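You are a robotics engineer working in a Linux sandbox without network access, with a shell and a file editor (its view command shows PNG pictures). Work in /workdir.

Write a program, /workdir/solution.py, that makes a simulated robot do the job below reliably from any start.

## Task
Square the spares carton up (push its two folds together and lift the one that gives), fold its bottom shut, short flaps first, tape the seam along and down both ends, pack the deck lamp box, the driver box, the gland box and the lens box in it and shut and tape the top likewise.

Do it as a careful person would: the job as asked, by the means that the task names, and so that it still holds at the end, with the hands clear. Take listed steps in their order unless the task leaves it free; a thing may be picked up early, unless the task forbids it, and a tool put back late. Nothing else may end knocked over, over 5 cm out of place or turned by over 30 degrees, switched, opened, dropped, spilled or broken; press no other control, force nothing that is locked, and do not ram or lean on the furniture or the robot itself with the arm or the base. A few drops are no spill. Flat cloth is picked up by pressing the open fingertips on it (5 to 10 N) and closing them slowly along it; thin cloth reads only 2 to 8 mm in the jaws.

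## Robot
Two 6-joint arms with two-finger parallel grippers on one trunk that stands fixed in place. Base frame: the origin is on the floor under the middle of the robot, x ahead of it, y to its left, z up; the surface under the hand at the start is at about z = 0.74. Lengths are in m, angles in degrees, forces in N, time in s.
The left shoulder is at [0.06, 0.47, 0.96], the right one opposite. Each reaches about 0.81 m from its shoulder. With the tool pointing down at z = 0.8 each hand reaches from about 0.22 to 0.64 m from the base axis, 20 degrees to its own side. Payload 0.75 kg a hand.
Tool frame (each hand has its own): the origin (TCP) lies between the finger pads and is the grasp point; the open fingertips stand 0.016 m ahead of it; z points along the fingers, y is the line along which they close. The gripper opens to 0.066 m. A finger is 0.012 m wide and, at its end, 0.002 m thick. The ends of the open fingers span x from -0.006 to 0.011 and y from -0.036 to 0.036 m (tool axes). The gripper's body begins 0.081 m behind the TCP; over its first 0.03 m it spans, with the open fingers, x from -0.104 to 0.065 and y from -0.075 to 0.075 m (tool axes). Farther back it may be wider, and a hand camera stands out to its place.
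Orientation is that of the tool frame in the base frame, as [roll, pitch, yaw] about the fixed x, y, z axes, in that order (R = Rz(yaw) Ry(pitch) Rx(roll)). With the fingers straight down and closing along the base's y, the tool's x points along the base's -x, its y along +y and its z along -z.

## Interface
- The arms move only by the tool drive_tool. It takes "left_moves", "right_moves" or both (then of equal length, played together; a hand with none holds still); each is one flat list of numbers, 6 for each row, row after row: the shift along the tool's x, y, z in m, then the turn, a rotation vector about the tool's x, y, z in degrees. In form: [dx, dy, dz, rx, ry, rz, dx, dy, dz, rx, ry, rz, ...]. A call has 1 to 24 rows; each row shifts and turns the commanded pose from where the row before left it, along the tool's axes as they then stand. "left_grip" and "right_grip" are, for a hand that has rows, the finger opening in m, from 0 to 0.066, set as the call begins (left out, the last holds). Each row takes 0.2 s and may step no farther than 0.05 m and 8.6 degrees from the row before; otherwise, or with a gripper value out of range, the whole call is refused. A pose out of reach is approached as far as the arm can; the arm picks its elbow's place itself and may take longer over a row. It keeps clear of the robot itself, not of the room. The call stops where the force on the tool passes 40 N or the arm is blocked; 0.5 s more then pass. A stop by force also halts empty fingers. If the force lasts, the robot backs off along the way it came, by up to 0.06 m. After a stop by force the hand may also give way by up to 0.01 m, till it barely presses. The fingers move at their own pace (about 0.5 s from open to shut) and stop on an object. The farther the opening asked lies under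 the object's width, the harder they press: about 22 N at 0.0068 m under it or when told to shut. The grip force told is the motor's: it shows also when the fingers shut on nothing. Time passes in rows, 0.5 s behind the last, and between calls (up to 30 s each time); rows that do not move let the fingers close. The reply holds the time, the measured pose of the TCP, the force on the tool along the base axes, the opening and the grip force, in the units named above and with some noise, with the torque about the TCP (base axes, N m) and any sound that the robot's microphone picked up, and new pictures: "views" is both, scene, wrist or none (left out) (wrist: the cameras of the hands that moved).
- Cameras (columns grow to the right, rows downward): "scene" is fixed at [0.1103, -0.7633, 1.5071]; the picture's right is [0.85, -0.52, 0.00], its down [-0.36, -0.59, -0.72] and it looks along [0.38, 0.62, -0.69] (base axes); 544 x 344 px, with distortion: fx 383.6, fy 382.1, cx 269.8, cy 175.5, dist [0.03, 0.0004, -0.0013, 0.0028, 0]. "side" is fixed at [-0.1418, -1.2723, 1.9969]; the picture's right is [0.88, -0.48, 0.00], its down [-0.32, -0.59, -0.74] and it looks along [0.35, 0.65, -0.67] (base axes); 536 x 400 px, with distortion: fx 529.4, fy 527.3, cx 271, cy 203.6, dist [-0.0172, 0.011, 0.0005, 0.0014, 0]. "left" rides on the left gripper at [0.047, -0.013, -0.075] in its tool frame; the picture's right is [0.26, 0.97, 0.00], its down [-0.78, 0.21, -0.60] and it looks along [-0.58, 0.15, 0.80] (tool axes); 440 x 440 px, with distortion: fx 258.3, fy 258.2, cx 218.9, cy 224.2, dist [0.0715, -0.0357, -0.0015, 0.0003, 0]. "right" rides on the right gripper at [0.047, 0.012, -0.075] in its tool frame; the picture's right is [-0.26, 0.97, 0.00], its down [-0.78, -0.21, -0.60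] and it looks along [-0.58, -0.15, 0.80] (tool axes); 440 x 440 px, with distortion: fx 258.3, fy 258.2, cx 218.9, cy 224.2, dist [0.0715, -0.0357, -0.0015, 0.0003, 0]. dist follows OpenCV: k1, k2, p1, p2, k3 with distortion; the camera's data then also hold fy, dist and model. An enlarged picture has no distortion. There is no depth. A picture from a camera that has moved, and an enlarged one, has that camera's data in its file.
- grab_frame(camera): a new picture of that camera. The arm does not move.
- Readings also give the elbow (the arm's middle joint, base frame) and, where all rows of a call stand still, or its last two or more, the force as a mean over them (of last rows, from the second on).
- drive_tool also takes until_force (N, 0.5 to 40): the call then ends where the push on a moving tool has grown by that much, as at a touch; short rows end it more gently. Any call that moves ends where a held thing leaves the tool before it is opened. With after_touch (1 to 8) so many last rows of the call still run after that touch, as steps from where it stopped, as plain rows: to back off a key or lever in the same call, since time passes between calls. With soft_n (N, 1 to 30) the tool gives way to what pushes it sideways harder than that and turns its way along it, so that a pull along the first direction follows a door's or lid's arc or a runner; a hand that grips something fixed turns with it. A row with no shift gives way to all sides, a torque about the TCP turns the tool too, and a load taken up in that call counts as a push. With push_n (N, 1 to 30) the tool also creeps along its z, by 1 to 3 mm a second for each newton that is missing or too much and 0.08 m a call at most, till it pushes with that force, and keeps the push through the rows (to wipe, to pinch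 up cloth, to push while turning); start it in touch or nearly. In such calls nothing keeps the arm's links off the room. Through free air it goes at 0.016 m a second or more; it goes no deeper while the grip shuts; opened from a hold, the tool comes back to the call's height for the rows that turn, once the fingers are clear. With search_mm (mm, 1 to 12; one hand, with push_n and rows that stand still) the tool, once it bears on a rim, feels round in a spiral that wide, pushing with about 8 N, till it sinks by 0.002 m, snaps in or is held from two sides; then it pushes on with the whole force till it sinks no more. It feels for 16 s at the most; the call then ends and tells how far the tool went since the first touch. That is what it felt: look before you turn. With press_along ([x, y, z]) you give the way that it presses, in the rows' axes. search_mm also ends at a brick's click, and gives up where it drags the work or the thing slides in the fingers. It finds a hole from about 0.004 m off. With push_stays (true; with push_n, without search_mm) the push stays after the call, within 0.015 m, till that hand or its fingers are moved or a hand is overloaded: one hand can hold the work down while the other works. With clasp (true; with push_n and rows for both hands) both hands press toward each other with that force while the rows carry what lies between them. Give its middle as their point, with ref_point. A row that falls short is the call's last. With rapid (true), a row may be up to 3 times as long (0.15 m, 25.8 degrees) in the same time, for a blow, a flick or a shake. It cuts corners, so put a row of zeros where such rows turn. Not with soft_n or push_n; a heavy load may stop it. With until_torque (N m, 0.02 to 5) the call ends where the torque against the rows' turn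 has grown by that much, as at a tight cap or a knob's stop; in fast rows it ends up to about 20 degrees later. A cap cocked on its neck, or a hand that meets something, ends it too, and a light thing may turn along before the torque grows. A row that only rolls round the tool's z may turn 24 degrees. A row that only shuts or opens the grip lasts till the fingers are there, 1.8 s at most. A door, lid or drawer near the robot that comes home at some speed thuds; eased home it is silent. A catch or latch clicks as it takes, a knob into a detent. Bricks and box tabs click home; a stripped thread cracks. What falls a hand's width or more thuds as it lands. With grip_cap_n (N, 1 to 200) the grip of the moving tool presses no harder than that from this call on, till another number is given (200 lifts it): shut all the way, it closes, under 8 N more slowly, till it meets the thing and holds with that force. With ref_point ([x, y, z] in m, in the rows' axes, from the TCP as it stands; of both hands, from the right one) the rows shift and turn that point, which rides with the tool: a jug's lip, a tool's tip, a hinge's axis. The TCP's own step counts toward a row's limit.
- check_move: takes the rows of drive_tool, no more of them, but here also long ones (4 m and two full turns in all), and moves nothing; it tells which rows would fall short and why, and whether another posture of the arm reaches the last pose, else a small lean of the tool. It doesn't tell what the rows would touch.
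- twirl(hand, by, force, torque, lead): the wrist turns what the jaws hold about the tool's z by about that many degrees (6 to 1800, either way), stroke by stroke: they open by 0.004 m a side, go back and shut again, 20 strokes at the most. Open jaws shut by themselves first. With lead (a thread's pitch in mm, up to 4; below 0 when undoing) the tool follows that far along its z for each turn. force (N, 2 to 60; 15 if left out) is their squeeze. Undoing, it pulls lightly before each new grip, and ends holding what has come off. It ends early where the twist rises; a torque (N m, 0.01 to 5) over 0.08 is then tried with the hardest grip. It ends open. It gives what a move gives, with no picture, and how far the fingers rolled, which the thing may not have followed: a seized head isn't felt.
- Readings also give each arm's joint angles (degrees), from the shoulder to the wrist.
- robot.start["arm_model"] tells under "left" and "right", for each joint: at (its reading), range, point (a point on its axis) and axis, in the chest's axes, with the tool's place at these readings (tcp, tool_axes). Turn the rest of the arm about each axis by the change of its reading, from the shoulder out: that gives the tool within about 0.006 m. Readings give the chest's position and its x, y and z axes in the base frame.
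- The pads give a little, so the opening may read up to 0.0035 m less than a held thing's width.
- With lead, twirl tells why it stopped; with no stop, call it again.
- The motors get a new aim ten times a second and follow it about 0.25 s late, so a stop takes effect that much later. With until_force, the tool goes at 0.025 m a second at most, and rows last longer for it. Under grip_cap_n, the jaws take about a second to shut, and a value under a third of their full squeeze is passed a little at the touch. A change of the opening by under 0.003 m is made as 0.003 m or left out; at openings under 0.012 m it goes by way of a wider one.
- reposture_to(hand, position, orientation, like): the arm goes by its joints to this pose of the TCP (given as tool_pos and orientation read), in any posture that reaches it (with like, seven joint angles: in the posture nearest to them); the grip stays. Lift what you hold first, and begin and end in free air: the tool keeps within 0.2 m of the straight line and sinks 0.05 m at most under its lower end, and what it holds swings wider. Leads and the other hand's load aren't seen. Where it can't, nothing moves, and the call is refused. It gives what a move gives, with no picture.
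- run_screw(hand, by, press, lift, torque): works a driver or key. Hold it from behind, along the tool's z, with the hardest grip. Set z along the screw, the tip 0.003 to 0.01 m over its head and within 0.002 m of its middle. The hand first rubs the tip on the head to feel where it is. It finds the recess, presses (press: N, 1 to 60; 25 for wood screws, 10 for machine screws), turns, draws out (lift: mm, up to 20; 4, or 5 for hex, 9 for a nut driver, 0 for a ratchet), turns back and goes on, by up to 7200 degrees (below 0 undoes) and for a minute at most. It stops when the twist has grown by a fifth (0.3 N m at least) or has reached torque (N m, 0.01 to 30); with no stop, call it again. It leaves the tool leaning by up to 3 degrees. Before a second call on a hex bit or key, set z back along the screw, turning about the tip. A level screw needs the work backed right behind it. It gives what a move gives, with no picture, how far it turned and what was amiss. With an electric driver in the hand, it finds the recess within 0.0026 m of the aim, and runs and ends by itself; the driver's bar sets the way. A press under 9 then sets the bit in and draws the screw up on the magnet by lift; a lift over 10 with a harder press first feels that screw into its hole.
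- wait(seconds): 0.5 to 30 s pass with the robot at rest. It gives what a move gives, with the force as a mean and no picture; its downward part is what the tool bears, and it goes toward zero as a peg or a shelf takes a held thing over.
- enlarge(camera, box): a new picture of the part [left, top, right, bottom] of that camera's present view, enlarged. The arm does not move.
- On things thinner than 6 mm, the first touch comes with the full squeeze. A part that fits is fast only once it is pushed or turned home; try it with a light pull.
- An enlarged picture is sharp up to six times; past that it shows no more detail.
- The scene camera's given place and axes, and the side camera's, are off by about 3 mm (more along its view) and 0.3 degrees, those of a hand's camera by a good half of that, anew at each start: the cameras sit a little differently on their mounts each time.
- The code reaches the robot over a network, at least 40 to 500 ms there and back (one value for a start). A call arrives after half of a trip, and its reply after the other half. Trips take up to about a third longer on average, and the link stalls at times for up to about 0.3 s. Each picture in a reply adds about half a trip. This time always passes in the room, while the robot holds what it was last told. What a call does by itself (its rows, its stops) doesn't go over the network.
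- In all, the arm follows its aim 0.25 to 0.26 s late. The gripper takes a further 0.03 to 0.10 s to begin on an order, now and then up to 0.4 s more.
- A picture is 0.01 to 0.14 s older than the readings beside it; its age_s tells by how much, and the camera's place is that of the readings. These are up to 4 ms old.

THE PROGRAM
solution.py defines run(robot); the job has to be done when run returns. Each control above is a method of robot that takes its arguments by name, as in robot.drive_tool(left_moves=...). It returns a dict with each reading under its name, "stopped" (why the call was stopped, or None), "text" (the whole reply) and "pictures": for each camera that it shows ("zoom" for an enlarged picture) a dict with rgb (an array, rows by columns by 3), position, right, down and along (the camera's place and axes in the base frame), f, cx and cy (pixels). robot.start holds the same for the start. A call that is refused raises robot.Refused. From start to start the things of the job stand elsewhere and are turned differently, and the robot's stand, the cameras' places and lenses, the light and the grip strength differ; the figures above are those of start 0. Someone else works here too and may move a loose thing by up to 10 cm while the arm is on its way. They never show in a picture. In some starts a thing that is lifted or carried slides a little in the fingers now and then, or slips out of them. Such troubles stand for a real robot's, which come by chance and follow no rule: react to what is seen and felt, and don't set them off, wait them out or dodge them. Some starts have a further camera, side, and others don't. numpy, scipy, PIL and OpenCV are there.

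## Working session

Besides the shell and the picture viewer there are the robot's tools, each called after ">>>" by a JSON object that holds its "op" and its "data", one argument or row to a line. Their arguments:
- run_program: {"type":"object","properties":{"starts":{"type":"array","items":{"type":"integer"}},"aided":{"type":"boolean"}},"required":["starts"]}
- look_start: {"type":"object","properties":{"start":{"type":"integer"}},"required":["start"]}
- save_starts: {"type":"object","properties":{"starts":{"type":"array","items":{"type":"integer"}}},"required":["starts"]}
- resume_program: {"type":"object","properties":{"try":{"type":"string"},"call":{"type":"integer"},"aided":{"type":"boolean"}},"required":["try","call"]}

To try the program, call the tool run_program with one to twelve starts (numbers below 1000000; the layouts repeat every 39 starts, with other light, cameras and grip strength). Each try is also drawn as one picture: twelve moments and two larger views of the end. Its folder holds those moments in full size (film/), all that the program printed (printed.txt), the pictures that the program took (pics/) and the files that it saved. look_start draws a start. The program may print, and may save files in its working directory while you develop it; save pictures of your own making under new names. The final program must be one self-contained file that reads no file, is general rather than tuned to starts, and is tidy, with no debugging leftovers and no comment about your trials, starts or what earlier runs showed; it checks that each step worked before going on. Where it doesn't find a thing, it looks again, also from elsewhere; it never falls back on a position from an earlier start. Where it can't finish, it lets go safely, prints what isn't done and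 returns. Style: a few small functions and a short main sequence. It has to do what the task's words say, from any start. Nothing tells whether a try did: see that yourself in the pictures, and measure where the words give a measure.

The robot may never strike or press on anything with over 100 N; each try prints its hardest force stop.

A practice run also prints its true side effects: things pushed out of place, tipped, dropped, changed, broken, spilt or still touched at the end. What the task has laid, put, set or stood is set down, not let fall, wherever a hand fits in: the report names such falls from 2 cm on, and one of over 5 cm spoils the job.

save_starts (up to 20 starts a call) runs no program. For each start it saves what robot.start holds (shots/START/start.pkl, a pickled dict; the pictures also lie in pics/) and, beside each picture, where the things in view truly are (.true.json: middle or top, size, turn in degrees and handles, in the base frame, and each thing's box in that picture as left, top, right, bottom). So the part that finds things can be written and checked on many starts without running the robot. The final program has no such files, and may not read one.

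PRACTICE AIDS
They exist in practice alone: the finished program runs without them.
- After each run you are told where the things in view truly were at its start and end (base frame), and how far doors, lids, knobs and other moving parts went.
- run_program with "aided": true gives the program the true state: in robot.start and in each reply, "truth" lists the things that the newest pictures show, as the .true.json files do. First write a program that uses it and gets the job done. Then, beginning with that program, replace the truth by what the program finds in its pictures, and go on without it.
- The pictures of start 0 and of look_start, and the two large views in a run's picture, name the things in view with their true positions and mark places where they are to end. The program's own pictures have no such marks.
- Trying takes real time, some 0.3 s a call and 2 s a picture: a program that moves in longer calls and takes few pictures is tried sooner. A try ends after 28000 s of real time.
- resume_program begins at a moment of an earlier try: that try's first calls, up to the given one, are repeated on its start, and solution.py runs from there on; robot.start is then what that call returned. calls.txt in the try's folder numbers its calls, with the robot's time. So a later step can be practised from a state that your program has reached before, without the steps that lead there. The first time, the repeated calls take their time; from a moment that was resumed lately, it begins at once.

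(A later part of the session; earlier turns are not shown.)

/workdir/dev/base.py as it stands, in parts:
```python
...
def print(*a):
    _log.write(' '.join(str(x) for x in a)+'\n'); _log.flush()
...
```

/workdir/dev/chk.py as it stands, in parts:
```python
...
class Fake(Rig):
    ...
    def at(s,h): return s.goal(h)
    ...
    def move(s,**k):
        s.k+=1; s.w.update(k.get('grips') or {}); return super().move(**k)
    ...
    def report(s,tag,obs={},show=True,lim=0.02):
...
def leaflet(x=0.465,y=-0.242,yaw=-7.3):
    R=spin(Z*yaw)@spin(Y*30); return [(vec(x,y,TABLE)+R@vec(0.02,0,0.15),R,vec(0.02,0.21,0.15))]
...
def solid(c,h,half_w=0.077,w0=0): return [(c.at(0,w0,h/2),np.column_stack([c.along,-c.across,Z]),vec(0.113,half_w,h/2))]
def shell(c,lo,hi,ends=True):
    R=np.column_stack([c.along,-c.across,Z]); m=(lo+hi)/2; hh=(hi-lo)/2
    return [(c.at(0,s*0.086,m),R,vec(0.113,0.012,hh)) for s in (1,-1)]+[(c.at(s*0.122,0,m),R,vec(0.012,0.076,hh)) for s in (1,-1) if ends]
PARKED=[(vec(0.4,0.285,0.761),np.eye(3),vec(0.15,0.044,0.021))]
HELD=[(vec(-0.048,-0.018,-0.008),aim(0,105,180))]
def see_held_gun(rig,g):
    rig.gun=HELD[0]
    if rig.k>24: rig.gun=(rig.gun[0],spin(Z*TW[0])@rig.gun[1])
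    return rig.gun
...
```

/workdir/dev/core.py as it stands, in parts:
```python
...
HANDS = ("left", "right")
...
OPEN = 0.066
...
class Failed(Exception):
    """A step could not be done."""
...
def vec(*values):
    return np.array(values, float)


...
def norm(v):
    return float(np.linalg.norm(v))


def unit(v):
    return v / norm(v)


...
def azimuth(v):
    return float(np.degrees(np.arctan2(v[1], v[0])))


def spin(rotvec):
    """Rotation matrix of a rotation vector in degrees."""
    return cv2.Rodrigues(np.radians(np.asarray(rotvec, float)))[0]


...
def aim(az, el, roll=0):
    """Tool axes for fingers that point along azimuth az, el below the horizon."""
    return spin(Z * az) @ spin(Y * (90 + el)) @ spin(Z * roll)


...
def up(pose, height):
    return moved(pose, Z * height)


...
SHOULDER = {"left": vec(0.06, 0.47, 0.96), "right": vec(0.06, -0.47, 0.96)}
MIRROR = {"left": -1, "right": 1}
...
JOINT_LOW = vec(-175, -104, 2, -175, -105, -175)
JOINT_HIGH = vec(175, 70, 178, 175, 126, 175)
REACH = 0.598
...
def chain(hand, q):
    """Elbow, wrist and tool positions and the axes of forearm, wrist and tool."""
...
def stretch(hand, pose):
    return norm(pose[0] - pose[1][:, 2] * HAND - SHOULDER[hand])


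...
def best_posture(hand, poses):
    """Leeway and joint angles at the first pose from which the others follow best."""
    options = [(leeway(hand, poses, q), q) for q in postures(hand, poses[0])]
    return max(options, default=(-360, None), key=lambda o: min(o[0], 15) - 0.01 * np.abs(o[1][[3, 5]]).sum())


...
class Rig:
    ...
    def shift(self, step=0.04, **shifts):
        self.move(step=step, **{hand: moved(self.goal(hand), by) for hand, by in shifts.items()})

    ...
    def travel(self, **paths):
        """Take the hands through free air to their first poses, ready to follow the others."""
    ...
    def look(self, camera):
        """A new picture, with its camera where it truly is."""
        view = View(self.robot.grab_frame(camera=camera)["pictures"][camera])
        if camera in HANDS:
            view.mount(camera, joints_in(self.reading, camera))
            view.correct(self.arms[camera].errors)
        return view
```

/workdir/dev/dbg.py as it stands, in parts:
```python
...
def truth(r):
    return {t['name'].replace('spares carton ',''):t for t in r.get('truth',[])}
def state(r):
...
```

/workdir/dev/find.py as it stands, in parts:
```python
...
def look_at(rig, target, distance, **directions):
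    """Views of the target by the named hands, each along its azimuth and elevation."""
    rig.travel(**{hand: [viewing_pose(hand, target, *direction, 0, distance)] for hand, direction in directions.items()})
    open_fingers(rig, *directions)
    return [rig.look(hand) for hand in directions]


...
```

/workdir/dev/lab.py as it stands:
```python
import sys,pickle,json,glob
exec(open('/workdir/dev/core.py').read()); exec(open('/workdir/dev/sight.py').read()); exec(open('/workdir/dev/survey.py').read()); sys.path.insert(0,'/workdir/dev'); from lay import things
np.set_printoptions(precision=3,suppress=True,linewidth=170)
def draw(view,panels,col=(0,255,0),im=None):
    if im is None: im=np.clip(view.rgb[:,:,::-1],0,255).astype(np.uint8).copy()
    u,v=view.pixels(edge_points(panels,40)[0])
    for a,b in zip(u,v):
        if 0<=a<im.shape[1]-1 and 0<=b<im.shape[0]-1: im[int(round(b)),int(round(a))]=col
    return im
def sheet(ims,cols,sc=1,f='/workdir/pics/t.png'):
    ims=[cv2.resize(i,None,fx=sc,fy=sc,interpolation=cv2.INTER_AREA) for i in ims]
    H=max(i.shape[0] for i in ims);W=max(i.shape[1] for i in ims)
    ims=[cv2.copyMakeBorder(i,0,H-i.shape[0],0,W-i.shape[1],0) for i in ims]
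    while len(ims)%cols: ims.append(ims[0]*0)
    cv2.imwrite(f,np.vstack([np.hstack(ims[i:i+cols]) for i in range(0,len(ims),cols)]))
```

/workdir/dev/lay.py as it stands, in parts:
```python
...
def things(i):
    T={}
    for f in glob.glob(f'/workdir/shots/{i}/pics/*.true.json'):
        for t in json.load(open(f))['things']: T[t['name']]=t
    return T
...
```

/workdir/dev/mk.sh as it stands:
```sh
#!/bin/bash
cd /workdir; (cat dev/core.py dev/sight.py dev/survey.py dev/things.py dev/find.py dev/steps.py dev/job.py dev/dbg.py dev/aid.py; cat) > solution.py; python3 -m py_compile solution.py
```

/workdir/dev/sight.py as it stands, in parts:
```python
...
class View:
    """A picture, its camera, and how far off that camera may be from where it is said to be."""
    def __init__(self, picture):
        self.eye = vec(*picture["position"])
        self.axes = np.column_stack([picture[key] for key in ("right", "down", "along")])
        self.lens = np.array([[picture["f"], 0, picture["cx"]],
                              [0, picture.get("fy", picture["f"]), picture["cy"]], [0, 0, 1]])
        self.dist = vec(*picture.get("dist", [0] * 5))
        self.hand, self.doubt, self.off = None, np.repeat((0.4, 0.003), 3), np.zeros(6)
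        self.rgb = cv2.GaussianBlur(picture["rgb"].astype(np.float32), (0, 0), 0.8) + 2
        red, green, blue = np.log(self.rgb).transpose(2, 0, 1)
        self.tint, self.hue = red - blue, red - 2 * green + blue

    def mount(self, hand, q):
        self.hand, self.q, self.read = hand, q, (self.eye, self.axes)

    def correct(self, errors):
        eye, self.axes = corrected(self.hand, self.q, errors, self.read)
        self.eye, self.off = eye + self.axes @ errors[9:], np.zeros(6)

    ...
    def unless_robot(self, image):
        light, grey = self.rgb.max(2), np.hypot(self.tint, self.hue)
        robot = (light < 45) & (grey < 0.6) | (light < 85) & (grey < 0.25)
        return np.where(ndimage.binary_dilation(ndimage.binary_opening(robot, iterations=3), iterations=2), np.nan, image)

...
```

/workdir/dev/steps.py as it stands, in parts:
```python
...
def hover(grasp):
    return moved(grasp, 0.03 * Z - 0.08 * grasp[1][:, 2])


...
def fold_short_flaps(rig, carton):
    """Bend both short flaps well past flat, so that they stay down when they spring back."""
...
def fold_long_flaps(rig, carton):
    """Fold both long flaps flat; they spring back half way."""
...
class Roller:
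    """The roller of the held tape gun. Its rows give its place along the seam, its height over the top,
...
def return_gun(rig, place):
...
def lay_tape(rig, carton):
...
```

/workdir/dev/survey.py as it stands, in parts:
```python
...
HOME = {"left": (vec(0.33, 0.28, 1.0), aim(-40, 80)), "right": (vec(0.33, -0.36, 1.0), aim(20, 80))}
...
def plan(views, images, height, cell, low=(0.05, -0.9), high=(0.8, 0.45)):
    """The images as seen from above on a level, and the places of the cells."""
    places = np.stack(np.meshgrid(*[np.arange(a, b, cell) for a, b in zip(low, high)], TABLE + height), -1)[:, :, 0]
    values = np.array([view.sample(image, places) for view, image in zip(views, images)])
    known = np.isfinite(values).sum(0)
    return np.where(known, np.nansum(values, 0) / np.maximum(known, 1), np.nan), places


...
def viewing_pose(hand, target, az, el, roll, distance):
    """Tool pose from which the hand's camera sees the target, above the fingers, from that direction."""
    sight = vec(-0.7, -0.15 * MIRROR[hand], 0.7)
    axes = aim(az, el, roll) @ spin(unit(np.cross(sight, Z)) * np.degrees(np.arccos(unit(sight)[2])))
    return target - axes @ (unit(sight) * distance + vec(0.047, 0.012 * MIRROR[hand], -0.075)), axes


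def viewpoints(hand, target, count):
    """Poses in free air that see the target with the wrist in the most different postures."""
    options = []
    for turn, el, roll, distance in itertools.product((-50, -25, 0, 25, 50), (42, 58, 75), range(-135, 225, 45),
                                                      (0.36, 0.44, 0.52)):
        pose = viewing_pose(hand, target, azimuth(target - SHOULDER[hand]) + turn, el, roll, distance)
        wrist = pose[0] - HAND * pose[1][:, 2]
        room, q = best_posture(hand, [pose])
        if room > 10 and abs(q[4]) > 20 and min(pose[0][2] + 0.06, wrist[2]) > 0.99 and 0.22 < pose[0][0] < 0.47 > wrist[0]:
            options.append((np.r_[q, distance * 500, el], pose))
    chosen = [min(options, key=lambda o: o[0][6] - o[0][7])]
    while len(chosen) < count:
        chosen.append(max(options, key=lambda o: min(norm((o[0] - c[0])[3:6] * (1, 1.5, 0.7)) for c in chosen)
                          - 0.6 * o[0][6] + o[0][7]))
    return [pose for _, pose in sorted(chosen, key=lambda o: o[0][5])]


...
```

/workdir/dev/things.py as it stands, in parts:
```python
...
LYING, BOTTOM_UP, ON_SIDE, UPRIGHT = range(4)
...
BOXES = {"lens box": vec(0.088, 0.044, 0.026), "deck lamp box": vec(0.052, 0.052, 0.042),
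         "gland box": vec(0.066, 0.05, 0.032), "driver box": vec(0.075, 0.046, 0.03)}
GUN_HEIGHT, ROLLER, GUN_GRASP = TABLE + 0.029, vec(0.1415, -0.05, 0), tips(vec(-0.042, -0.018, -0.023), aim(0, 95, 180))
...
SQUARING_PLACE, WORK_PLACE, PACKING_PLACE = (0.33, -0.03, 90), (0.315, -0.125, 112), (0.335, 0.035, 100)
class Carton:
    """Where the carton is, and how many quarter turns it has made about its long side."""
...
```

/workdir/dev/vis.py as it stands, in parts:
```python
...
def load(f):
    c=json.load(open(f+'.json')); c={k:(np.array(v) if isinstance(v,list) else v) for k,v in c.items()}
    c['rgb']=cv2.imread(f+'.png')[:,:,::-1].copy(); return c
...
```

View /workdir/pics/t.png

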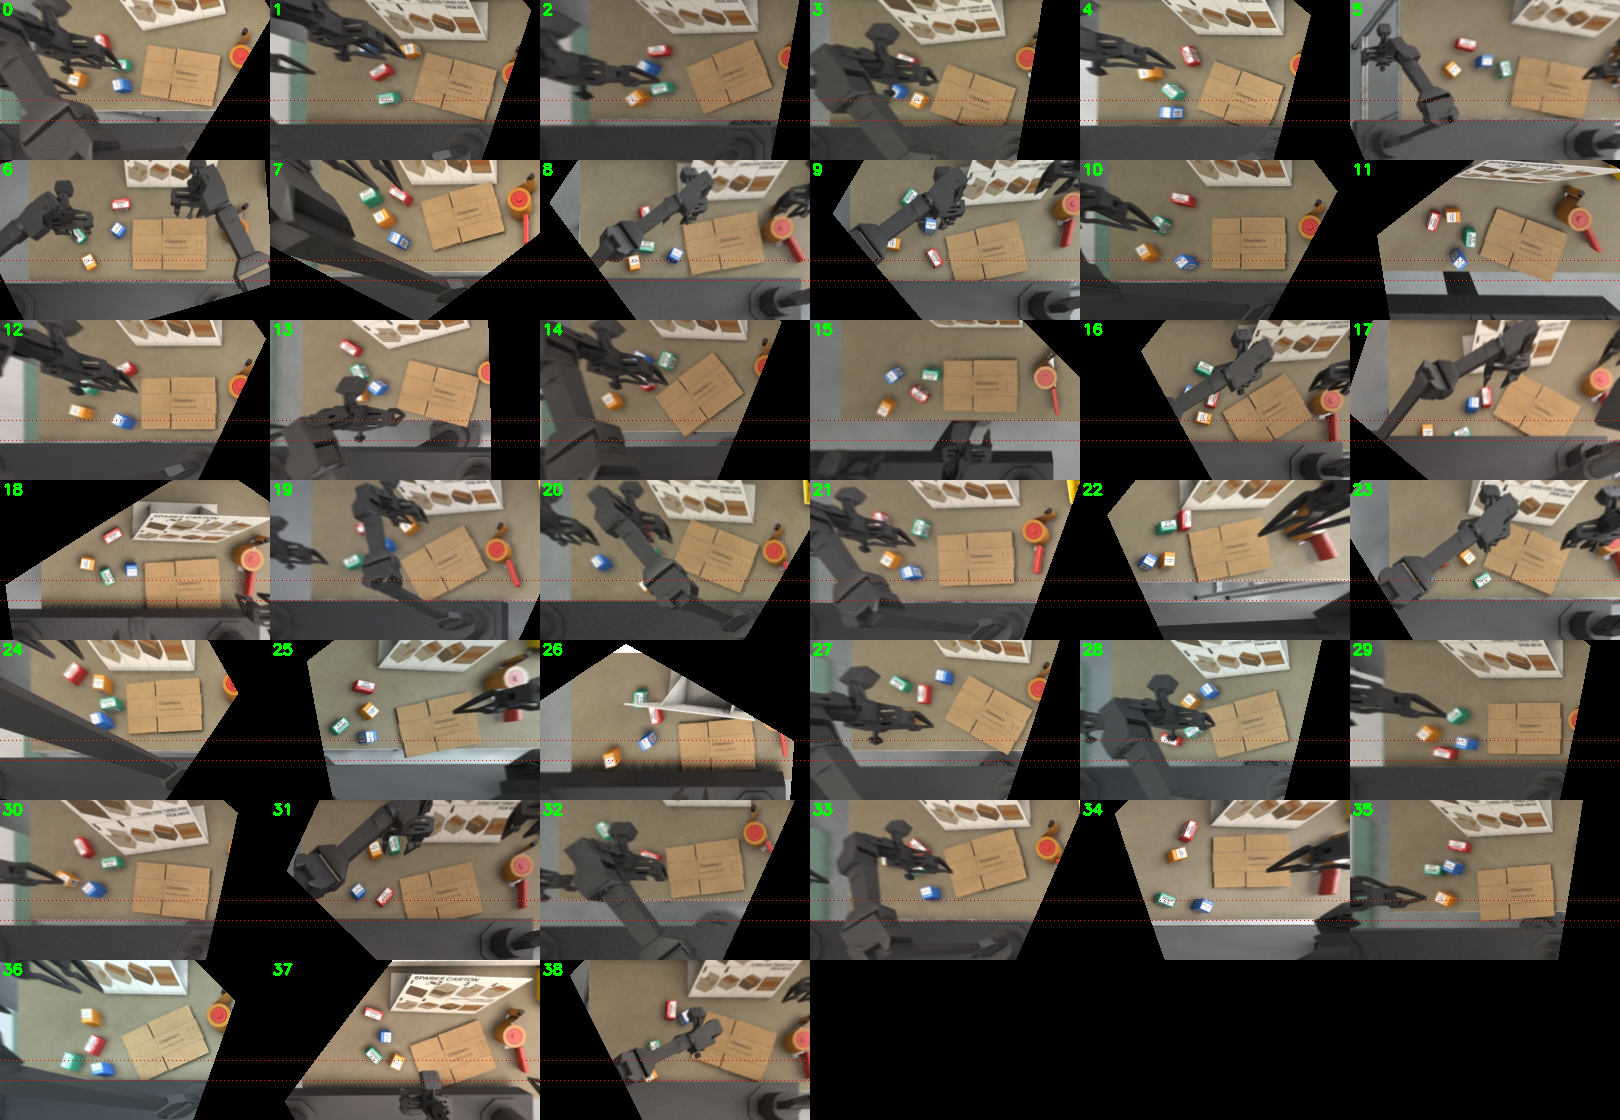

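```bash
cd /workdir; cat dev/chk.py; cat /tmp/c1.py; echo ------; cat /tmp/c5.py; cat dev/body.py
```

```text
import sys
for f in ('core','sight','survey','things','find','steps','job','body'): exec(open('/workdir/dev/%s.py'%f).read())
sys.path.insert(0,'/workdir/dev'); from lay import things
from scipy.spatial import cKDTree
np.set_printoptions(precision=3,suppress=True,linewidth=170)
class R0:
    class Refused(Exception): pass
_HP={}
def hp(w):
    w=round(w,3)
    if w not in _HP: _HP[w]=hand_points(w,0.012)
    return _HP[w]
def ring(c,r,h):
    return np.array([[c[0]+r*cos(a),c[1]+r*sin(a),z] for a in range(0,360,20) for z in (-h,0,h)])
GUNP=np.vstack([ring((0.034,0.0095),0.053,0.027),ring((0.1415,-0.05),0.011,0.027),box_points((-0.1535,-0.024,-0.029,-0.007,-0.017,0.017),0.015),box_points((0.08,0.14,-0.05,-0.02,-0.027,0.027),0.015)])
def capsule(a,b,r):
    d=unit(b-a); e=unit(np.cross(d,vec(0.3,0.2,0.9))); f=np.cross(d,e)
    return np.array([a+(b-a)*s+r*(e*cos(k)+f*sin(k)) for s in np.linspace(0,1,14) for k in range(0,360,45)])
def boxdist(P,c,R,half):
    d=np.abs((P-c)@R)-half
    return (np.linalg.norm(np.maximum(d,0),axis=1)+np.minimum(d.max(1),0)).min()
class Fake(Rig):
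    def __init__(s):
        s.robot=R0; s.arms={}; s.w={h:OPEN for h in HANDS}; s.S=[]; s.gun=None; s.t=0; s.obs={}; s.k=0; s.notes=[]
        for h in HANDS:
            a=Arm.__new__(Arm); a.hand=h; a.load=NO_LOAD; a.errors=np.zeros(12); a.way=np.zeros(6); a.sure=True
            a.q=best_posture(h,[HOME[h]])[1]; a.sent=a.command(HOME[h],a.q); s.arms[h]=a
        s.heard='rip'; s.reading={'stopped':None,'text':'','right_gripper_force':27}
    def at(s,h): return s.goal(h)
    def force(s,h): return np.zeros(3)
    def width(s,h): return s.w[h]
    def rec(s,q=None):
        qq={h:s.arms[h].q.copy() for h in HANDS}; qq.update(q or {})
        s.S.append((qq,dict(s.w),s.gun if s.arms['right'].load[0] else None,s.k))
    def rows_to(s,c): s.rec(); return super().rows_to(c)
    def move(s,**k):
        s.k+=1; s.w.update(k.get('grips') or {}); return super().move(**k)
    def follow(s,limit=0,**p): return s.move(step=0.012,turn=4,**p)
    def call(s,name,**k):
        if name=='drive_tool': s.t+=0.8+0.2*max(len(v) for n,v in k.items() if 'moves' in n)/6
        if name=='wait': s.t+=k['seconds']
        if name=='reposture_to':
            h=k['hand']; q=np.delete(k['like'],2); q0=s.arms[h].q; s.k+=1; s.t+=3; s.notes.append('jump %s k%d %s'%(h[0],s.k,(q-q0).round()))
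            for x in np.linspace(q0,q,int(np.abs(q-q0).max()/6)+2): s.rec({h:x})
        return s.reading
    def report(s,tag,obs={},show=True,lim=0.02):
        res={}
        def put(n,v,k):
            if n not in res or v<res[n][0]: res[n]=(v,k)
        for q,w,gun,k in s.S:
            PP={}
            for h in HANDS:
                e,wr,p,_,_,R=chain(h,q[h]); H=hp(w[h]); body=H[:,2]<-0.03
                parts={h[0].upper()+'tip':H[~body]@R.T+p,h[0].upper()+'hand':H[body]@R.T+p,h[0].upper()+'arm':np.vstack([capsule(e,wr,0.04),capsule((e+SHOULDER[h])/2,e,0.04)])}
                if h=='right' and gun is not None: parts['gun']=((GUNP-gun[0])@gun[1])@R.T+p
                PP[h]=parts
                put(h[0]+' joint',min((q[h]-JOINT_LOW).min(),(JOINT_HIGH-q[h]).min())/1000,k); put(h[0]+' reach',REACH-norm(wr-SHOULDER[h]),k)
                for n,pts in parts.items():
                    put(n+'-table',pts[:,2].min()-TABLE,k)
                    put(n+'-platform',boxdist(pts,vec(-0.12,0,0.79),np.eye(3),vec(0.3,0.65,0.04)),k)
                    for on,bs in obs.items():
                        for b in bs: put(n+'-'+on,boxdist(pts,*b),k)
            for ln,lp in PP['left'].items():
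                tr=cKDTree(lp)
                for rn,rp in PP['right'].items(): put(ln+'/'+rn,tr.query(rp)[0].min(),k)
        o=['%s %.0f@%d'%(n,v*1e3,k) for n,(v,k) in res.items() if v<lim]
        if show: print('%-10s t%.0f'%(tag,s.t),'; '.join(o),*s.notes)
        s.S=[]; s.k=0; s.t=0; s.notes=[]; return res
def leaflet(x=0.465,y=-0.242,yaw=-7.3):
    R=spin(Z*yaw)@spin(Y*30); return [(vec(x,y,TABLE)+R@vec(0.02,0,0.15),R,vec(0.02,0.21,0.15))]
def static(b,h,poses,gun=None):
    m,q=best_posture(h,poses)
    if m==-360: return False
    b.gun=gun; b.arms['right'].load=(0.43,np.zeros(3)) if gun else NO_LOAD
    for p in poses: q=nearest_posture(h,p,q); b.rec({h:q})
    return m
def solid(c,h,half_w=0.077,w0=0): return [(c.at(0,w0,h/2),np.column_stack([c.along,-c.across,Z]),vec(0.113,half_w,h/2))]
def shell(c,lo,hi,ends=True):
    R=np.column_stack([c.along,-c.across,Z]); m=(lo+hi)/2; hh=(hi-lo)/2
    return [(c.at(0,s*0.086,m),R,vec(0.113,0.012,hh)) for s in (1,-1)]+[(c.at(s*0.122,0,m),R,vec(0.012,0.076,hh)) for s in (1,-1) if ends]
PARKED=[(vec(0.4,0.285,0.761),np.eye(3),vec(0.15,0.044,0.021))]
HELD=[(vec(-0.048,-0.018,-0.008),aim(0,105,180))]
def see_held_gun(rig,g):
    rig.gun=HELD[0]
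    if rig.k>24: rig.gun=(rig.gun[0],spin(Z*TW[0])@rig.gun[1])
    return rig.gun
TW=[16]

def log(*a): pass
_w0=Roller.where
def _where(s,grasp=None):
    if grasp: return 0,_w0(s,grasp)[1]+(0.05 if s.row[0]>0.09 else 0)
    return s.row[0],(max(s.row[1],0.011) if abs(s.row[0])<0.11 and abs(s.row[2])<20 else s.row[1])
Roller.where=_where
_go=Roller.go
Roller.go=lambda s,*r,**k:(_go(s,*r,**k),s.row[0]>-0.118)[1]
exec(open('/workdir/dev/chk.py').read())
b=Fake(); O={'leaf':leaflet(),'boxes':PARKED}
def do(tag,f,*a,**obs):
    try: f(b,*a)
    except Failed as e: print(tag,'FAILED',e,'k',b.k)
    b.report(tag,{**O,**obs})
A=Carton(LYING,*SQUARING_PLACE); do('watch',watch,A); do('tumble',tumble,A,(0.335,-0.05,90))
B=Carton(BOTTOM_UP,0.335,-0.05,90); do('watch',watch,B,c=solid(B,0.254))
do('slide',slide,B,WORK_PLACE); B=Carton(BOTTOM_UP,*WORK_PLACE); do('watch',watch,B,c=solid(B,0.254))
def shut(B):
    do('short',fold_short_flaps,B,c=shell(B,0,B.rim+0.076,False)); do('watch',watch,B,c=solid(B,B.rim+0.076))
    do('long',fold_long_flaps,B,c=solid(B,B.rim)); do('watch',watch,B,c=solid(B,B.rim+0.054))
    b.gun=GUN_GRASP
    do('tape',tape_seam,B,(vec(0.44,-0.6,0.769),spin(Z*15)),c=solid(B,B.rim+0.002)); do('watch',watch,B,c=solid(B,B.rim))
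shut(B)
do('tumble',tumble,B,(0.355,-0.06,95)); C=Carton(ON_SIDE,0.355,-0.06,95); do('watch',watch,C,c=solid(C,0.154,0.09,-0.037))
do('tumble',tumble,C,(0.335,-0.04,95)); D=Carton(UPRIGHT,0.335,-0.04,95); do('watch',watch,D,c=solid(D,0.18)); do('slide',slide,D,PACKING_PLACE); D=Carton(UPRIGHT,*PACKING_PLACE); do('watch',watch,D,c=solid(D,0.18))
b.travel(right=[HOME['right']]); O={}
for n,x in zip(BOXES,(0.28,0.56,0.45,0.53)): do('pack',pack,n,vec(x,0.285,90),D,wall=shell(D,0,0.103),flap=shell(D,0.103,0.179))
do('watch',watch,D,c=solid(D,0.18))
do('slide',slide,D,WORK_PLACE); D=Carton(UPRIGHT,*WORK_PLACE); do('watch',watch,D,c=solid(D,0.18))
shut(D)
------
exec(open('/workdir/dev/chk.py').read())
for st in (1,3):
  for el in (90,102):
    b=Fake(); B=Carton(st,*WORK_PLACE); HELD[0]=(vec(-0.047,-0.018,-0.009),aim(0,el,180)); b.gun=GUN_GRASP
    try: tape_seam(b,B,(vec(0.44,-0.6,0.769),spin(Z*15)))
    except Failed as e: print(e,b.k)
    b.notes=[]; b.report('%d el%d'%(st,el),dict(leaf=leaflet()),lim=0.025)
# offline collision shapes (tool frame boxes: xlo,xhi,ylo,yhi,zlo,zhi)
def hand_boxes(w=0.066):
    B=[(-0.017,0.022,-0.076,0.076,-0.10,-0.076),(0.04,0.064,-0.024,0.024,-0.096,-0.072),(0.02,0.045,-0.012,0.012,-0.105,-0.092),
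       (-0.11,-0.062,-0.022,0.022,-0.135,-0.098),(-0.07,-0.02,-0.018,0.018,-0.14,-0.115),(-0.032,0.032,-0.033,0.033,-0.17,-0.10),(-0.034,0.034,-0.04,0.04,-0.235,-0.17)]
    for s in (1,-1):
        for z0,z1,x0,x1,th in ((0.0,0.016,-0.006,0.011,0.005),(-0.025,0.0,-0.013,0.02,0.012),(-0.076,-0.025,-0.024,0.031,0.026)):
            B.append((x0,x1,*sorted((s*w/2,s*(w/2+th))),z0,z1))
    return B
def box_points(b,n=0.006):
    g=[np.linspace(b[2*i],b[2*i+1],int((b[2*i+1]-b[2*i])/n)+2) for i in range(3)]
    P=np.stack(np.meshgrid(*g,indexing='ij'),-1); m=np.ones(P.shape[:3],bool); m[1:-1,1:-1,1:-1]=False
    return P[m]
def hand_points(w=0.066,n=0.006): return np.vstack([box_points(b,n) for b in hand_boxes(w)])
def draw_boxes(im,view,pose,B,col=(0,255,0)):
    for b in B:
        C=np.array([[b[i],b[2+j],b[4+k]] for i in (0,1) for j in (0,1) for k in (0,1)])@pose[1].T+pose[0]
        u,v=view.pixels(C)
        for i in range(8):
            for d in (1,2,4):
                if not i&d: cv2.line(im,(int(u[i]),int(v[i])),(int(u[i+d]),int(v[i+d])),col,1,cv2.LINE_AA)
def load_pic(f):
    d=json.load(open(f+'.json')); im=cv2.imread(f+'.png'); d['rgb']=im[:,:,::-1]; return View(d),im
```

```bash
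cd /workdir; python3 - <<'E'
import pickle,glob,cv2,numpy as np
exec(open('/workdir/dev/lab.py').read())
sheet([pickle.load(open(f'/workdir/runs/073_start{s}/look033.pkl','rb'))['pic']['rgb'][:,:,::-1].copy() for s in (13,7,0,35,5,26)],3,1)
E
```

```text
(no output)
```

View /workdir/pics/t.png

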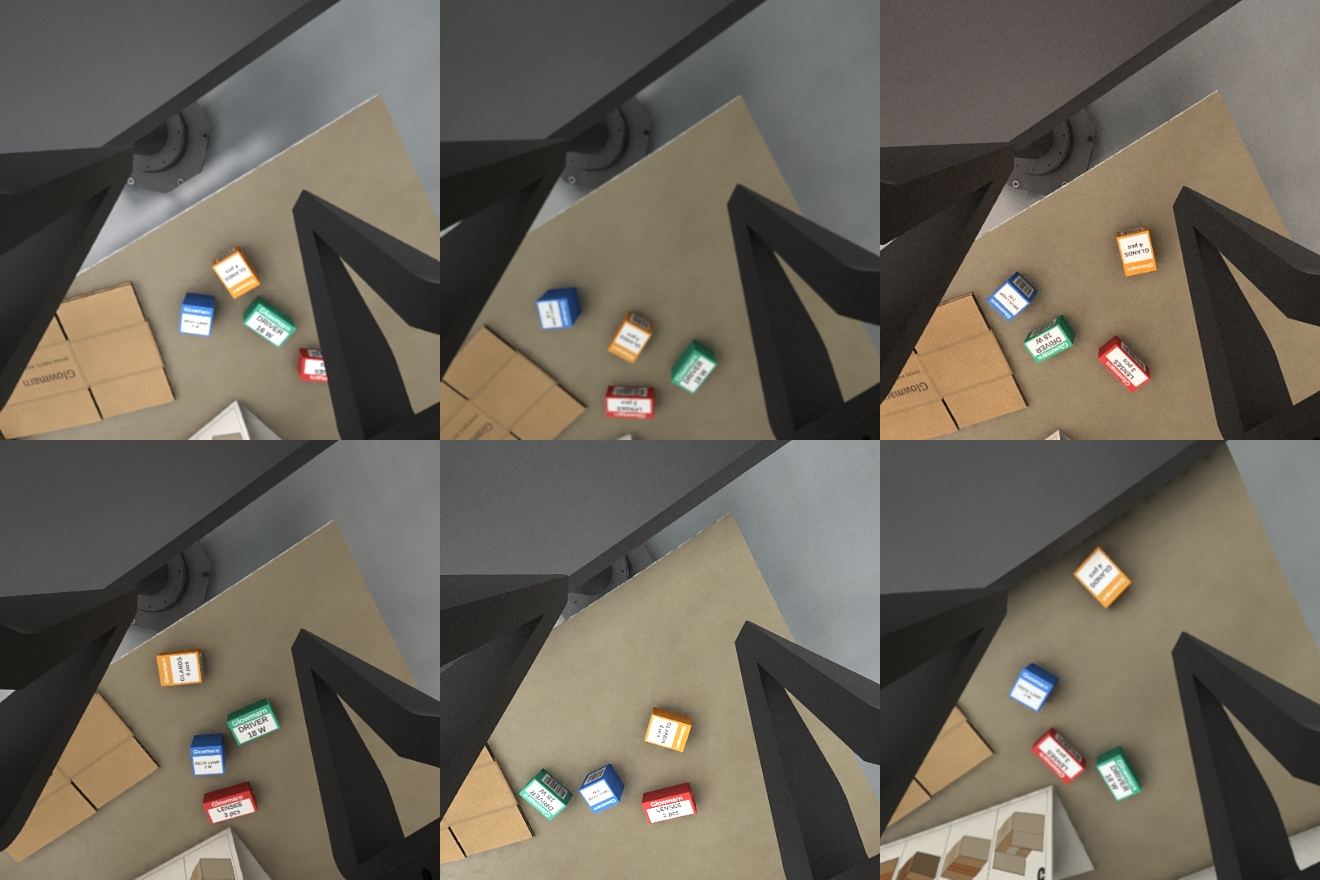

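```bash
cd /workdir; cat > /tmp/e2.py <<'E'
exec(open('/workdir/dev/lab.py').read())
def edge(v,lo=(0.1,0.05),hi=(0.5,0.38)):
    seen,places=plan([v],[v.unless_robot(v.tint)],0,0.004,lo,hi)
    prof=np.nan_to_num(np.nanmedian(seen,0))
    lvl=np.median(prof[-25:])
    k=np.flatnonzero(prof<lvl/2)
    return places[0,k[-1],0] if len(k) else 0,lvl,np.median(prof[max(k[-1]-8,0):k[-1]]) if len(k) else 0
import warnings; warnings.simplefilter('ignore')
for s in (13,7,0,35,5,26):
    L=pickle.load(open(f'/workdir/runs/073_start{s}/look033.pkl','rb')); v=View(L['pic']); v.mount('left',L['q']); v.correct(L['errors'])
    seen,places=plan([v],[v.unless_robot(v.tint)],0,0.004,(0.32,0.3),(0.42,0.6)); prof=np.nanmedian(seen,1)
    print(s,np.round(edge(v),3),'left end',places[np.flatnonzero(prof>0.15)[-1],0,1].round(3))
o=[]
for s in range(39):
    st=pickle.load(open(f'/workdir/shots/{s}/start.pkl','rb')); T=things(s)
    v=View(st['pictures']['scene']); e=edge(v,(0.1,-0.5),(0.5,0.3))
    o.append((round(e[0],3),s,T.get('leaflet',{}).get('centre'),T['spares carton']['centre'][:2],round(e[1],2)))
for r in sorted(o): print(r)
E
python3 /tmp/e2.py
```

```text
13 [ 0.3    0.263 -0.027] left end 0.44
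7 [ 0.244  0.292 -0.036] left end 0.348
0 [0.26  0.402 0.071] left end 0.396
35 [0.492 0.106 0.037] left end 0.4
5 [ 0.208  0.274 -0.052] left end 0.348
26 [0.172 0.289 0.   ] left end 0.448Traceback (most recent call last):
  File "/tmp/e2.py", line 17, in <module>
    o.append((round(e[0],3),s,T.get('leaflet',{}).get('centre'),T['spares carton']['centre'][:2],round(e[1],2)))
                                                                ~^^^^^^^^^^^^^^^^^
KeyError: 'spares carton'
```

```bash
cd /workdir; python3 - <<'E'
s=open('dev/chk.py').read()
i=s.index('def see_held_gun')
s=s[:i]+'''def see_held_gun(rig,c):
    rig.travel(left=[viewing_pose('left',rig.at("right")[0]-0.04*Z,c.az+180,35,0,0.45)]); rig.gun=HELD[0]; return rig.gun
def close_in(rig,hand,place,spot,grasp_at,lift):
    g=grasp_at(place)
    if g is None: raise Failed('no grasp')
    rig.travel(**{hand:[hover(g),up(g,0.05),g,up(g,lift)]}); rig.move(**{hand:[up(g,0.05),g]},step=0.025,grips={hand:OPEN}); return place,g
def take_box(rig,name,place,grasp_at,lift):
    g=close_in(rig,'left',place,None,partial(grasp_at,name),lift)[1]; rig.w['left']=BOXES[name][1]; return g
def take_gun(rig,place):
    place,g=close_in(rig,'right',place,None,on_gun,0.3); rig.w['right']=0.022; rig.gun=GUN_GRASP; rig.arms['right'].load=(0.43,np.zeros(3)); rig.move(right=up(g,0.3))
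def watch(b,c): b.travel(**{h:[viewing_pose(h,c.at(0,0,0.1),58*MIRROR[h],50,0,0.43)] for h in HANDS}); b.w={h:OPEN for h in HANDS}
def log(*a): pass
Roller.height=lambda s:max(s.row[1],0.011) if abs(s.row[0])<0.11 and abs(s.row[2])<20 else s.row[1]
_go=Roller.go
def _go2(s,*r,**k):
    if s.row[0]>0.105 and s.row[2]>70 and s.row[1]<0:
        s.rig.gun=(s.rig.gun[0],spin(Z*15)@HELD[0][1]); s.rig.w['right']=0.022+(0.005 if s.row[0]<0.095 else 0)
    _go(s,*r,**k); return s.row[0]>-0.118
Roller.go=_go2
_hf=hold_flaps
def hold_flaps(r,c):
    try: _hf(r,c)
    except Stopped: pass
'''
open('dev/chk.py','w').write(s)
E
cat > /tmp/c1.py <<'E'
exec(open('/workdir/dev/chk.py').read())
dx=float(sys.argv[1]); S=lambda p:(p[0]+dx,*p[1:])
b=Fake(); O={'boxes':PARKED}
if dx==0: O['leaf']=leaflet()
def do(tag,f,*a,**obs):
    try: f(b,*a)
    except Failed as e: print(tag,'FAILED',e,'k',b.k)
    b.notes=[n.split('[')[0] for n in b.notes]; b.report(tag,{**O,**obs},lim=0.012) if b.S else 0
A=Carton(LYING,*S(SQUARING_PLACE)); do('watch',watch,A); do('square',square_up,A);do('watch',watch,A); do('tumble',tumble,A,S((0.335,-0.05,90)))
B=Carton(BOTTOM_UP,*S((0.335,-0.05,90))); do('watch',watch,B,c=solid(B,0.254))
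do('slide',slide,B,S(WORK_PLACE)); B=Carton(BOTTOM_UP,*S(WORK_PLACE)); do('watch',watch,B,c=solid(B,0.254))
def seam(b,B):
    G=vec(0.44+dx,-0.6,15); take_gun(b,G); lay_tape(b,B); return_gun(b,G); b.shift(left=Z*0.1+B.along*0.06)
def shut(B):
    do('short',fold_short_flaps,B,c=shell(B,0,B.rim+0.076,False)); do('watch',watch,B,c=solid(B,B.rim+0.076))
    do('long',fold_long_flaps,B,c=solid(B,B.rim)); do('watch',watch,B,c=solid(B,B.rim+0.054))
    do('tape',seam,B); do('watch',watch,B,c=solid(B,B.rim))
shut(B)
do('tumble',tumble,B,S((0.355,-0.06,95))); C=Carton(ON_SIDE,*S((0.355,-0.06,95))); do('watch',watch,C,c=solid(C,0.154,0.09,-0.037))
do('tumble',tumble,C,S((0.335,-0.04,95))); D=Carton(UPRIGHT,*S((0.335,-0.04,95))); do('watch',watch,D,c=solid(D,0.18)); do('slide',slide,D,S(PACKING_PLACE)); D=Carton(UPRIGHT,*S(PACKING_PLACE)); do('watch',watch,D,c=solid(D,0.18))
b.travel(right=[HOME['right']]); O={}
for n,x in zip(BOXES,(0.35,0.59,0.43,0.51)): do('pack',pack,n,vec(x,0.285,90),D,wall=shell(D,0,0.103),flap=shell(D,0.103,0.179))
do('watch',watch,D,c=solid(D,0.18))
do('slide',slide,D,S(WORK_PLACE)); D=Carton(UPRIGHT,*S(WORK_PLACE)); do('watch',watch,D,c=solid(D,0.18))
shut(D)
E
python3 /tmp/c1.py 0 > /tmp/o0 2>&1 & python3 /tmp/c1.py 0.06 > /tmp/o6 2>&1; wait; grep -v "^watch *t[0-9]* *$" /tmp/o0 | cut -c1-250; echo; grep -v "^watch *t[0-9]* *$" /tmp/o6 | cut -c1-250
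```

```text
square     t30 Ltip-table -6@6; Lhand-boxes 7@7; Rtip-table -7@3; Rhand-platform 4@3
tumble     t18 l joint 9@3; Lhand-boxes 9@3 jump r k1 
watch      t6  jump r k1 
slide      t11 
short      t17 Lhand-c 3@3; Rhand-c 3@3
long       t15 Ltip-c 5@3; Rtip-c 6@3
tape FAILED a place is out of the left arm's reach k 6
tape       t15 Rtip-table 5@2 jump r k1  jump r k4  jump r k5 
watch      t4  jump r k1 
tumble     t20 r joint 6@2; gun-table -65@6; gun-leaf -20@3 jump l k1  jump r k2 
watch      t6 gun-leaf -19@2 jump l k1  jump r k2 
tumble     t18 Lhand-boxes 11@6; gun-table -69@6; gun-leaf -20@2 jump l k1  jump r k2 
watch      t6 gun-leaf -20@2 jump l k1  jump r k2 
slide      t11 
pack       t19 Ltip-table 10@3; Lhand-wall 5@7; Lhand-flap -3@7
pack       t18 Ltip-flap 6@1; Lhand-wall 10@6; Lhand-flap 5@6
pack       t18 Ltip-flap -9@1; Lhand-wall 5@6; Lhand-flap -2@6
pack       t18 Ltip-flap -6@1; Lhand-wall 3@6; Lhand-flap -3@6
slide      t12 
short      t17 Lhand-c 3@3; Rhand-c 3@3; gun-c -12@3
long       t15 Ltip-c 5@3; Rtip-c 6@3; gun-platform -2@3; gun-c -15@3; Ltip/gun 7@3
tape FAILED a place is out of the left arm's reach k 6
tape       t15 Rtip-table 5@2; gun-table 2@2 jump r k1  jump r k4  jump r k5 
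watch      t4  jump r k1 

square     t30 Ltip-table -6@6; Lhand-boxes 7@7; Rtip-table -7@3
tumble     t19 Lhand-boxes 9@3 jump r k1 
watch      t6  jump r k1 
slide      t11 
short      t17 l reach 7@5; Lhand-c 3@3; Rhand-c 3@3
watch      t3 l reach 10@1
long FAILED a place is out of the left arm's reach k 1
tape FAILED a place is out of the left arm's reach k 6
tape       t15 Rtip-table 5@2 jump r k1  jump r k4  jump r k5 
watch      t4  jump r k1 
tumble     t20 r joint 4@2; gun-table -65@6 jump l k1  jump r k2 
watch      t6  jump l k1  jump r k2 
tumble     t18 Lhand-boxes 11@6; gun-table -69@6 jump r k1 
watch      t6  jump r k1 
slide      t11 
pack       t19 Ltip-table 10@3; Lhand-wall 5@7; Lhand-flap -3@7
pack       t17 l reach 10@4; Ltip-flap -3@1; Lhand-wall 10@6; Lhand-flap 5@6
pack       t18 l reach 10@4; Ltip-flap -9@1; Lhand-wall 5@6; Lhand-flap -2@6
pack       t19 l reach 11@4; Ltip-flap -6@1; Lhand-wall 3@6; Lhand-flap -3@6
slide      t12 
short      t17 Lhand-c 3@3; Rhand-c 3@3; gun-c -12@3
long       t15 l reach 1@1; Ltip-c 5@3; Rtip-c 6@3; gun-c -15@3; Ltip/gun 7@3
tape FAILED a place is out of the left arm's reach k 6
tape       t15 Rtip-table 5@2; gun-table 2@2 jump r k1  jump r k4  jump r k5 
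watch      t4  jump r k1 
```

```bash
cd /workdir; sed -i "s/T\['spares carton'\]\['centre'\]\[:2\]/T.get('spares carton',{}).get('centre')/" /tmp/e2.py; python3 /tmp/e2.py | tail -39 | cut -c1-100 | sed 's/np.float64//g;s/np.float32//g'
```

```text
((0.144), 18, [0.593, -0.267, 0.873], [0.272, -0.229, 0.742], (0.31))
((0.164), 37, [0.634, -0.205, 0.873], [0.291, -0.23, 0.742], (0.35))
((0.172), 3, [0.693, -0.161, 0.873], [0.326, -0.15, 0.742], (0.33))
((0.172), 4, None, [0.341, -0.141, 0.742], (0.31))
((0.172), 29, None, [0.361, -0.195, 0.742], (0.52))
((0.184), 1, None, [0.388, -0.267, 0.742], (0.51))
((0.188), 38, [0.714, -0.35, 0.873], [0.396, -0.298, 0.742], (0.36))
((0.192), 16, None, [0.289, -0.263, 0.742], (0.35))
((0.2), 9, [0.682, -0.334, 0.873], [0.317, -0.207, 0.742], (0.25))
((0.2), 10, None, [0.38, -0.175, 0.742], (0.34))
((0.2), 19, [0.733, -0.345, 0.873], [0.336, -0.204, 0.742], (0.39))
((0.2), 20, None, [0.453, -0.211, 0.742], (0.54))
((0.204), 6, None, [0.38, -0.175, 0.742], (0.53))
((0.204), 12, None, [0.38, -0.225, 0.742], (0.56))
((0.204), 21, None, [0.397, -0.179, 0.742], (0.52))
((0.204), 30, None, [0.356, -0.186, 0.742], (0.47))
((0.204), 31, [0.678, -0.326, 0.873], [0.301, -0.168, 0.742], (0.34))
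((0.204), 34, None, [0.485, -0.167, 0.742], (0.3))
((0.208), 2, None, [0.383, -0.282, 0.742], (0.56))
((0.208), 5, [0.736, -0.423, 0.873], [0.369, -0.319, 0.742], (0.3))
((0.212), 33, None, [0.453, -0.213, 0.742], (0.57))
((0.22), 17, [0.659, -0.187, 0.873], None, (0.43))
((0.22), 35, None, [0.337, -0.16, 0.742], (0.34))
((0.224), 23, [0.681, -0.211, 0.873], [0.43, -0.21, 0.742], (0.51))
((0.228), 8, None, [0.359, -0.234, 0.742], (0.51))
((0.244), 7, None, [0.497, -0.298, 0.742], (0.38))
((0.248), 11, None, [0.42, -0.181, 0.742], (0.42))
((0.248), 14, None, [0.386, -0.14, 0.742], (0.58))
((0.248), 24, None, [0.458, -0.149, 0.742], (0.43))
((0.252), 0, None, [0.434, -0.234, 0.742], (0.56))
((0.252), 27, None, None, (0.54))
((0.268), 28, None, [0.359, -0.163, 0.742], (0.43))
((0.304), 13, None, [0.454, -0.168, 0.742], (0.56))
((0.304), 15, None, [0.48, -0.175, 0.742], (0.47))
((0.304), 22, None, [0.431, -0.069, 0.742], (0.43))
((0.304), 32, None, [0.447, -0.157, 0.742], (0.56))
((0.312), 36, None, [0.34, -0.165, 0.742], (0.29))
((0.484), 26, [0.56, -0.253, 0.873], [0.273, -0.207, 0.742], (0.23))
((0.496), 25, None, [0.352, -0.149, 0.742], (0.39))
```

```bash
cd /workdir; python3 - <<'E'
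s=open('dev/survey.py').read()
s=s.replace('''def viewpoints(hand, target, count):''','''def nearest_viewing_pose(hand, target, az, el, distance):
    """The pose with the most similar view that the arm reaches with ease."""
    def reached(change):
        pose = viewing_pose(hand, target, az + change[0], el + change[1], 0, distance + change[2] / 400)
        return pose if stretch(hand, pose) < REACH - 0.015 and best_posture(hand, [pose])[0] > 5 else None

    changes = sorted(itertools.product(range(-60, 61, 10), range(-24, 13, 6), range(-16, 81, 16)), key=norm)
    for pose in filter(None, map(reached, changes)):
        return pose
    raise Failed(f"a place is out of the {hand} camera's sight")


def viewpoints(hand, target, count):''')
open('dev/survey.py','w').write(s)
s=open('dev/find.py').read()
s=s.replace("[viewing_pose(hand, target, *direction, 0, distance)]","[nearest_viewing_pose(hand, target, *direction, distance)]")
open('dev/find.py','w').write(s)
s=open('dev/chk.py').read()
s=s.replace("""viewing_pose('left',rig.at("right")[0]-0.04*Z,c.az+180,35,0,0.45)""","""nearest_viewing_pose('left',rig.at("right")[0]-0.04*Z,c.az+180,35,0.45)""").replace("viewing_pose(h,c.at(0,0,0.1),58*MIRROR[h],50,0,0.43)","nearest_viewing_pose(h,c.at(0,0,0.1),58*MIRROR[h],50,0.43)")
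open('dev/chk.py','w').write(s)
E
cat > /tmp/c6.py <<'E'
exec(open('/workdir/dev/chk.py').read())
for st in (1,3):
  for pl in ((0.315,-0.125,112),(0.365,-0.1,112)):
    B=Carton(st,*pl); r=Roller(None,B,GUN_GRASP); p=r.pose(r.row); t=p[0]-0.04*Z
    v=nearest_viewing_pose('left',t,B.az+180,35,0.45); eye=v[0]+v[1]@vec(0.047,-0.013,-0.075); d=t-eye
    print(st,pl,'tool',p[0],'eye',eye,'az %.0f el %.0f d %.2f'%(azimuth(d)-B.az+180,np.degrees(np.arcsin(-unit(d)[2])),norm(d)),'tcp',v[0])
E
python3 /tmp/c6.py
cat > /tmp/c7.py <<'E'
exec(open('/workdir/dev/chk.py').read())
def marg(b):
    o={}
    for q,w,g,k in b.S:
        for h in HANDS:
            o[h[0]+'j']=min(o.get(h[0]+'j',99),(q[h]-JOINT_LOW).min(),(JOINT_HIGH-q[h]).min()); o[h[0]+'r']=min(o.get(h[0]+'r',999),1e3*(REACH-norm(chain(h,q[h])[1]-SHOULDER[h])))
    b.S=[]; return ' '.join('%s%.0f'%kv for kv in o.items())
def see_held_gun(rig,c): rig.gun=HELD[0]; return rig.gun
x=float(sys.argv[1])
for y,az in itertools.product(eval(sys.argv[2]),eval(sys.argv[3])):
    o=[]
    for st in (1,3):
        b=Fake(); B=Carton(st,x,y,az)
        try: fold_short_flaps(b,B); fold_long_flaps(b,B); o.append(marg(b))
        except Failed as e: o.append('FAIL'); b.S=[]
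        for el in (92,108):
            b=Fake(); HELD[0]=(vec(-0.047,-0.018,-0.009),aim(0,el,180))
            try: take_gun(b,vec(0.48,-0.6,15)); b.S=[]; lay_tape(b,B); o.append(marg(b))
            except Failed as e: o.append('FAIL%d%s'%(b.k,str(e)[22:27]))
    print(x,y,az,' | '.join(o),flush=True)
E
python3 /tmp/c7.py 0.315 "[-0.125]" "[112]"; (python3 /tmp/c7.py 0.365 "[-0.11,-0.09]" "[106,112,118]" > /tmp/o0 & python3 /tmp/c7.py 0.365 "[-0.07,-0.05]" "[106,112,118]" > /tmp/o6; wait); cat /tmp/o0 /tmp/o6
```

```text
1 (0.315, -0.125, 112) tool [ 0.438 -0.411  1.073] eye [ 0.272 -0.002  1.119] az 0 el 11 d 0.45 tcp [ 0.301 -0.078  1.083]
1 (0.365, -0.1, 112) tool [ 0.488 -0.386  1.073] eye [0.322 0.023 1.119] az 0 el 11 d 0.45 tcp [ 0.351 -0.053  1.083]
3 (0.315, -0.125, 112) tool [ 0.438 -0.411  0.999] eye [ 0.276 -0.012  1.091] az 0 el 17 d 0.45 tcp [ 0.304 -0.085  1.046]
3 (0.365, -0.1, 112) tool [ 0.488 -0.386  0.999] eye [0.326 0.013 1.091] az 0 el 17 d 0.45 tcp [ 0.354 -0.06   1.046]
0.315 -0.125 112 lj30 lr15 rj39 rr128 | lj15 lr15 rj16 rr27 | lj15 lr15 rj16 rr73 | lj21 lr41 rj39 rr169 | lj9 lr25 rj10 rr30 | lj9 lr25 rj2 rr73
0.365 -0.11 106 FAIL | FAIL19left  | FAIL19left  | FAIL | FAIL19left  | FAIL19left 
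0.365 -0.11 112 FAIL | FAIL19left  | FAIL19left  | lj18 lr18 rj43 rr125 | FAIL19left  | FAIL19left 
0.365 -0.11 118 lj28 lr13 rj32 rr73 | lj15 lr14 rj19 rr41 | lj15 lr14 rj27 rr73 | lj24 lr38 rj41 rr110 | lj8 lr23 rj14 rr45 | lj8 lr23 rj18 rr73
0.365 -0.09 106 FAIL | FAIL19left  | FAIL19left  | lj9 lr9 rj43 rr130 | FAIL19left  | FAIL19left 
0.365 -0.09 112 lj25 lr6 rj37 rr78 | FAIL23right | lj11 lr2 rj18 rr37 | lj13 lr31 rj41 rr115 | FAIL23right | lj5 lr11 rj11 rr39
0.365 -0.09 118 lj30 lr26 rj33 rr64 | lj19 lr27 rj12 rr22 | lj19 lr27 rj25 rr65 | lj19 lr52 rj39 rr100 | lj12 lr36 rj9 rr25 | lj12 lr36 rj17 rr67
0.365 -0.07 106 FAIL | FAIL19left  | FAIL19left  | lj23 lr22 rj41 rr120 | FAIL19left  | FAIL19left 
0.365 -0.07 112 lj21 lr18 rj36 rr69 | FAIL23right | lj15 lr14 rj13 rr18 | lj8 lr43 rj39 rr105 | FAIL23right | lj8 lr24 rj6 rr19
0.365 -0.07 118 lj27 lr38 rj33 rr55 | lj22 lr39 rj4 rr2 | lj22 lr39 rj20 rr45 | lj13 lr64 rj37 rr91 | lj15 lr49 rj2 rr5 | lj15 lr49 rj13 rr47
0.365 -0.05 106 lj12 lr9 rj39 rr72 | FAIL23right | FAIL23right | lj26 lr34 rj39 rr109 | FAIL23right | FAIL23right
0.365 -0.05 112 lj17 lr30 rj36 rr59 | FAIL23right | FAIL23right | lj31 lr56 rj37 rr95 | FAIL23right | FAIL23right
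0.365 -0.05 118 lj23 lr50 rj32 rr45 | FAIL23right | lj24 lr51 rj15 rr25 | lj34 lr77 rj35 rr80 | FAIL23right | lj17 lr61 rj8 rr27
```

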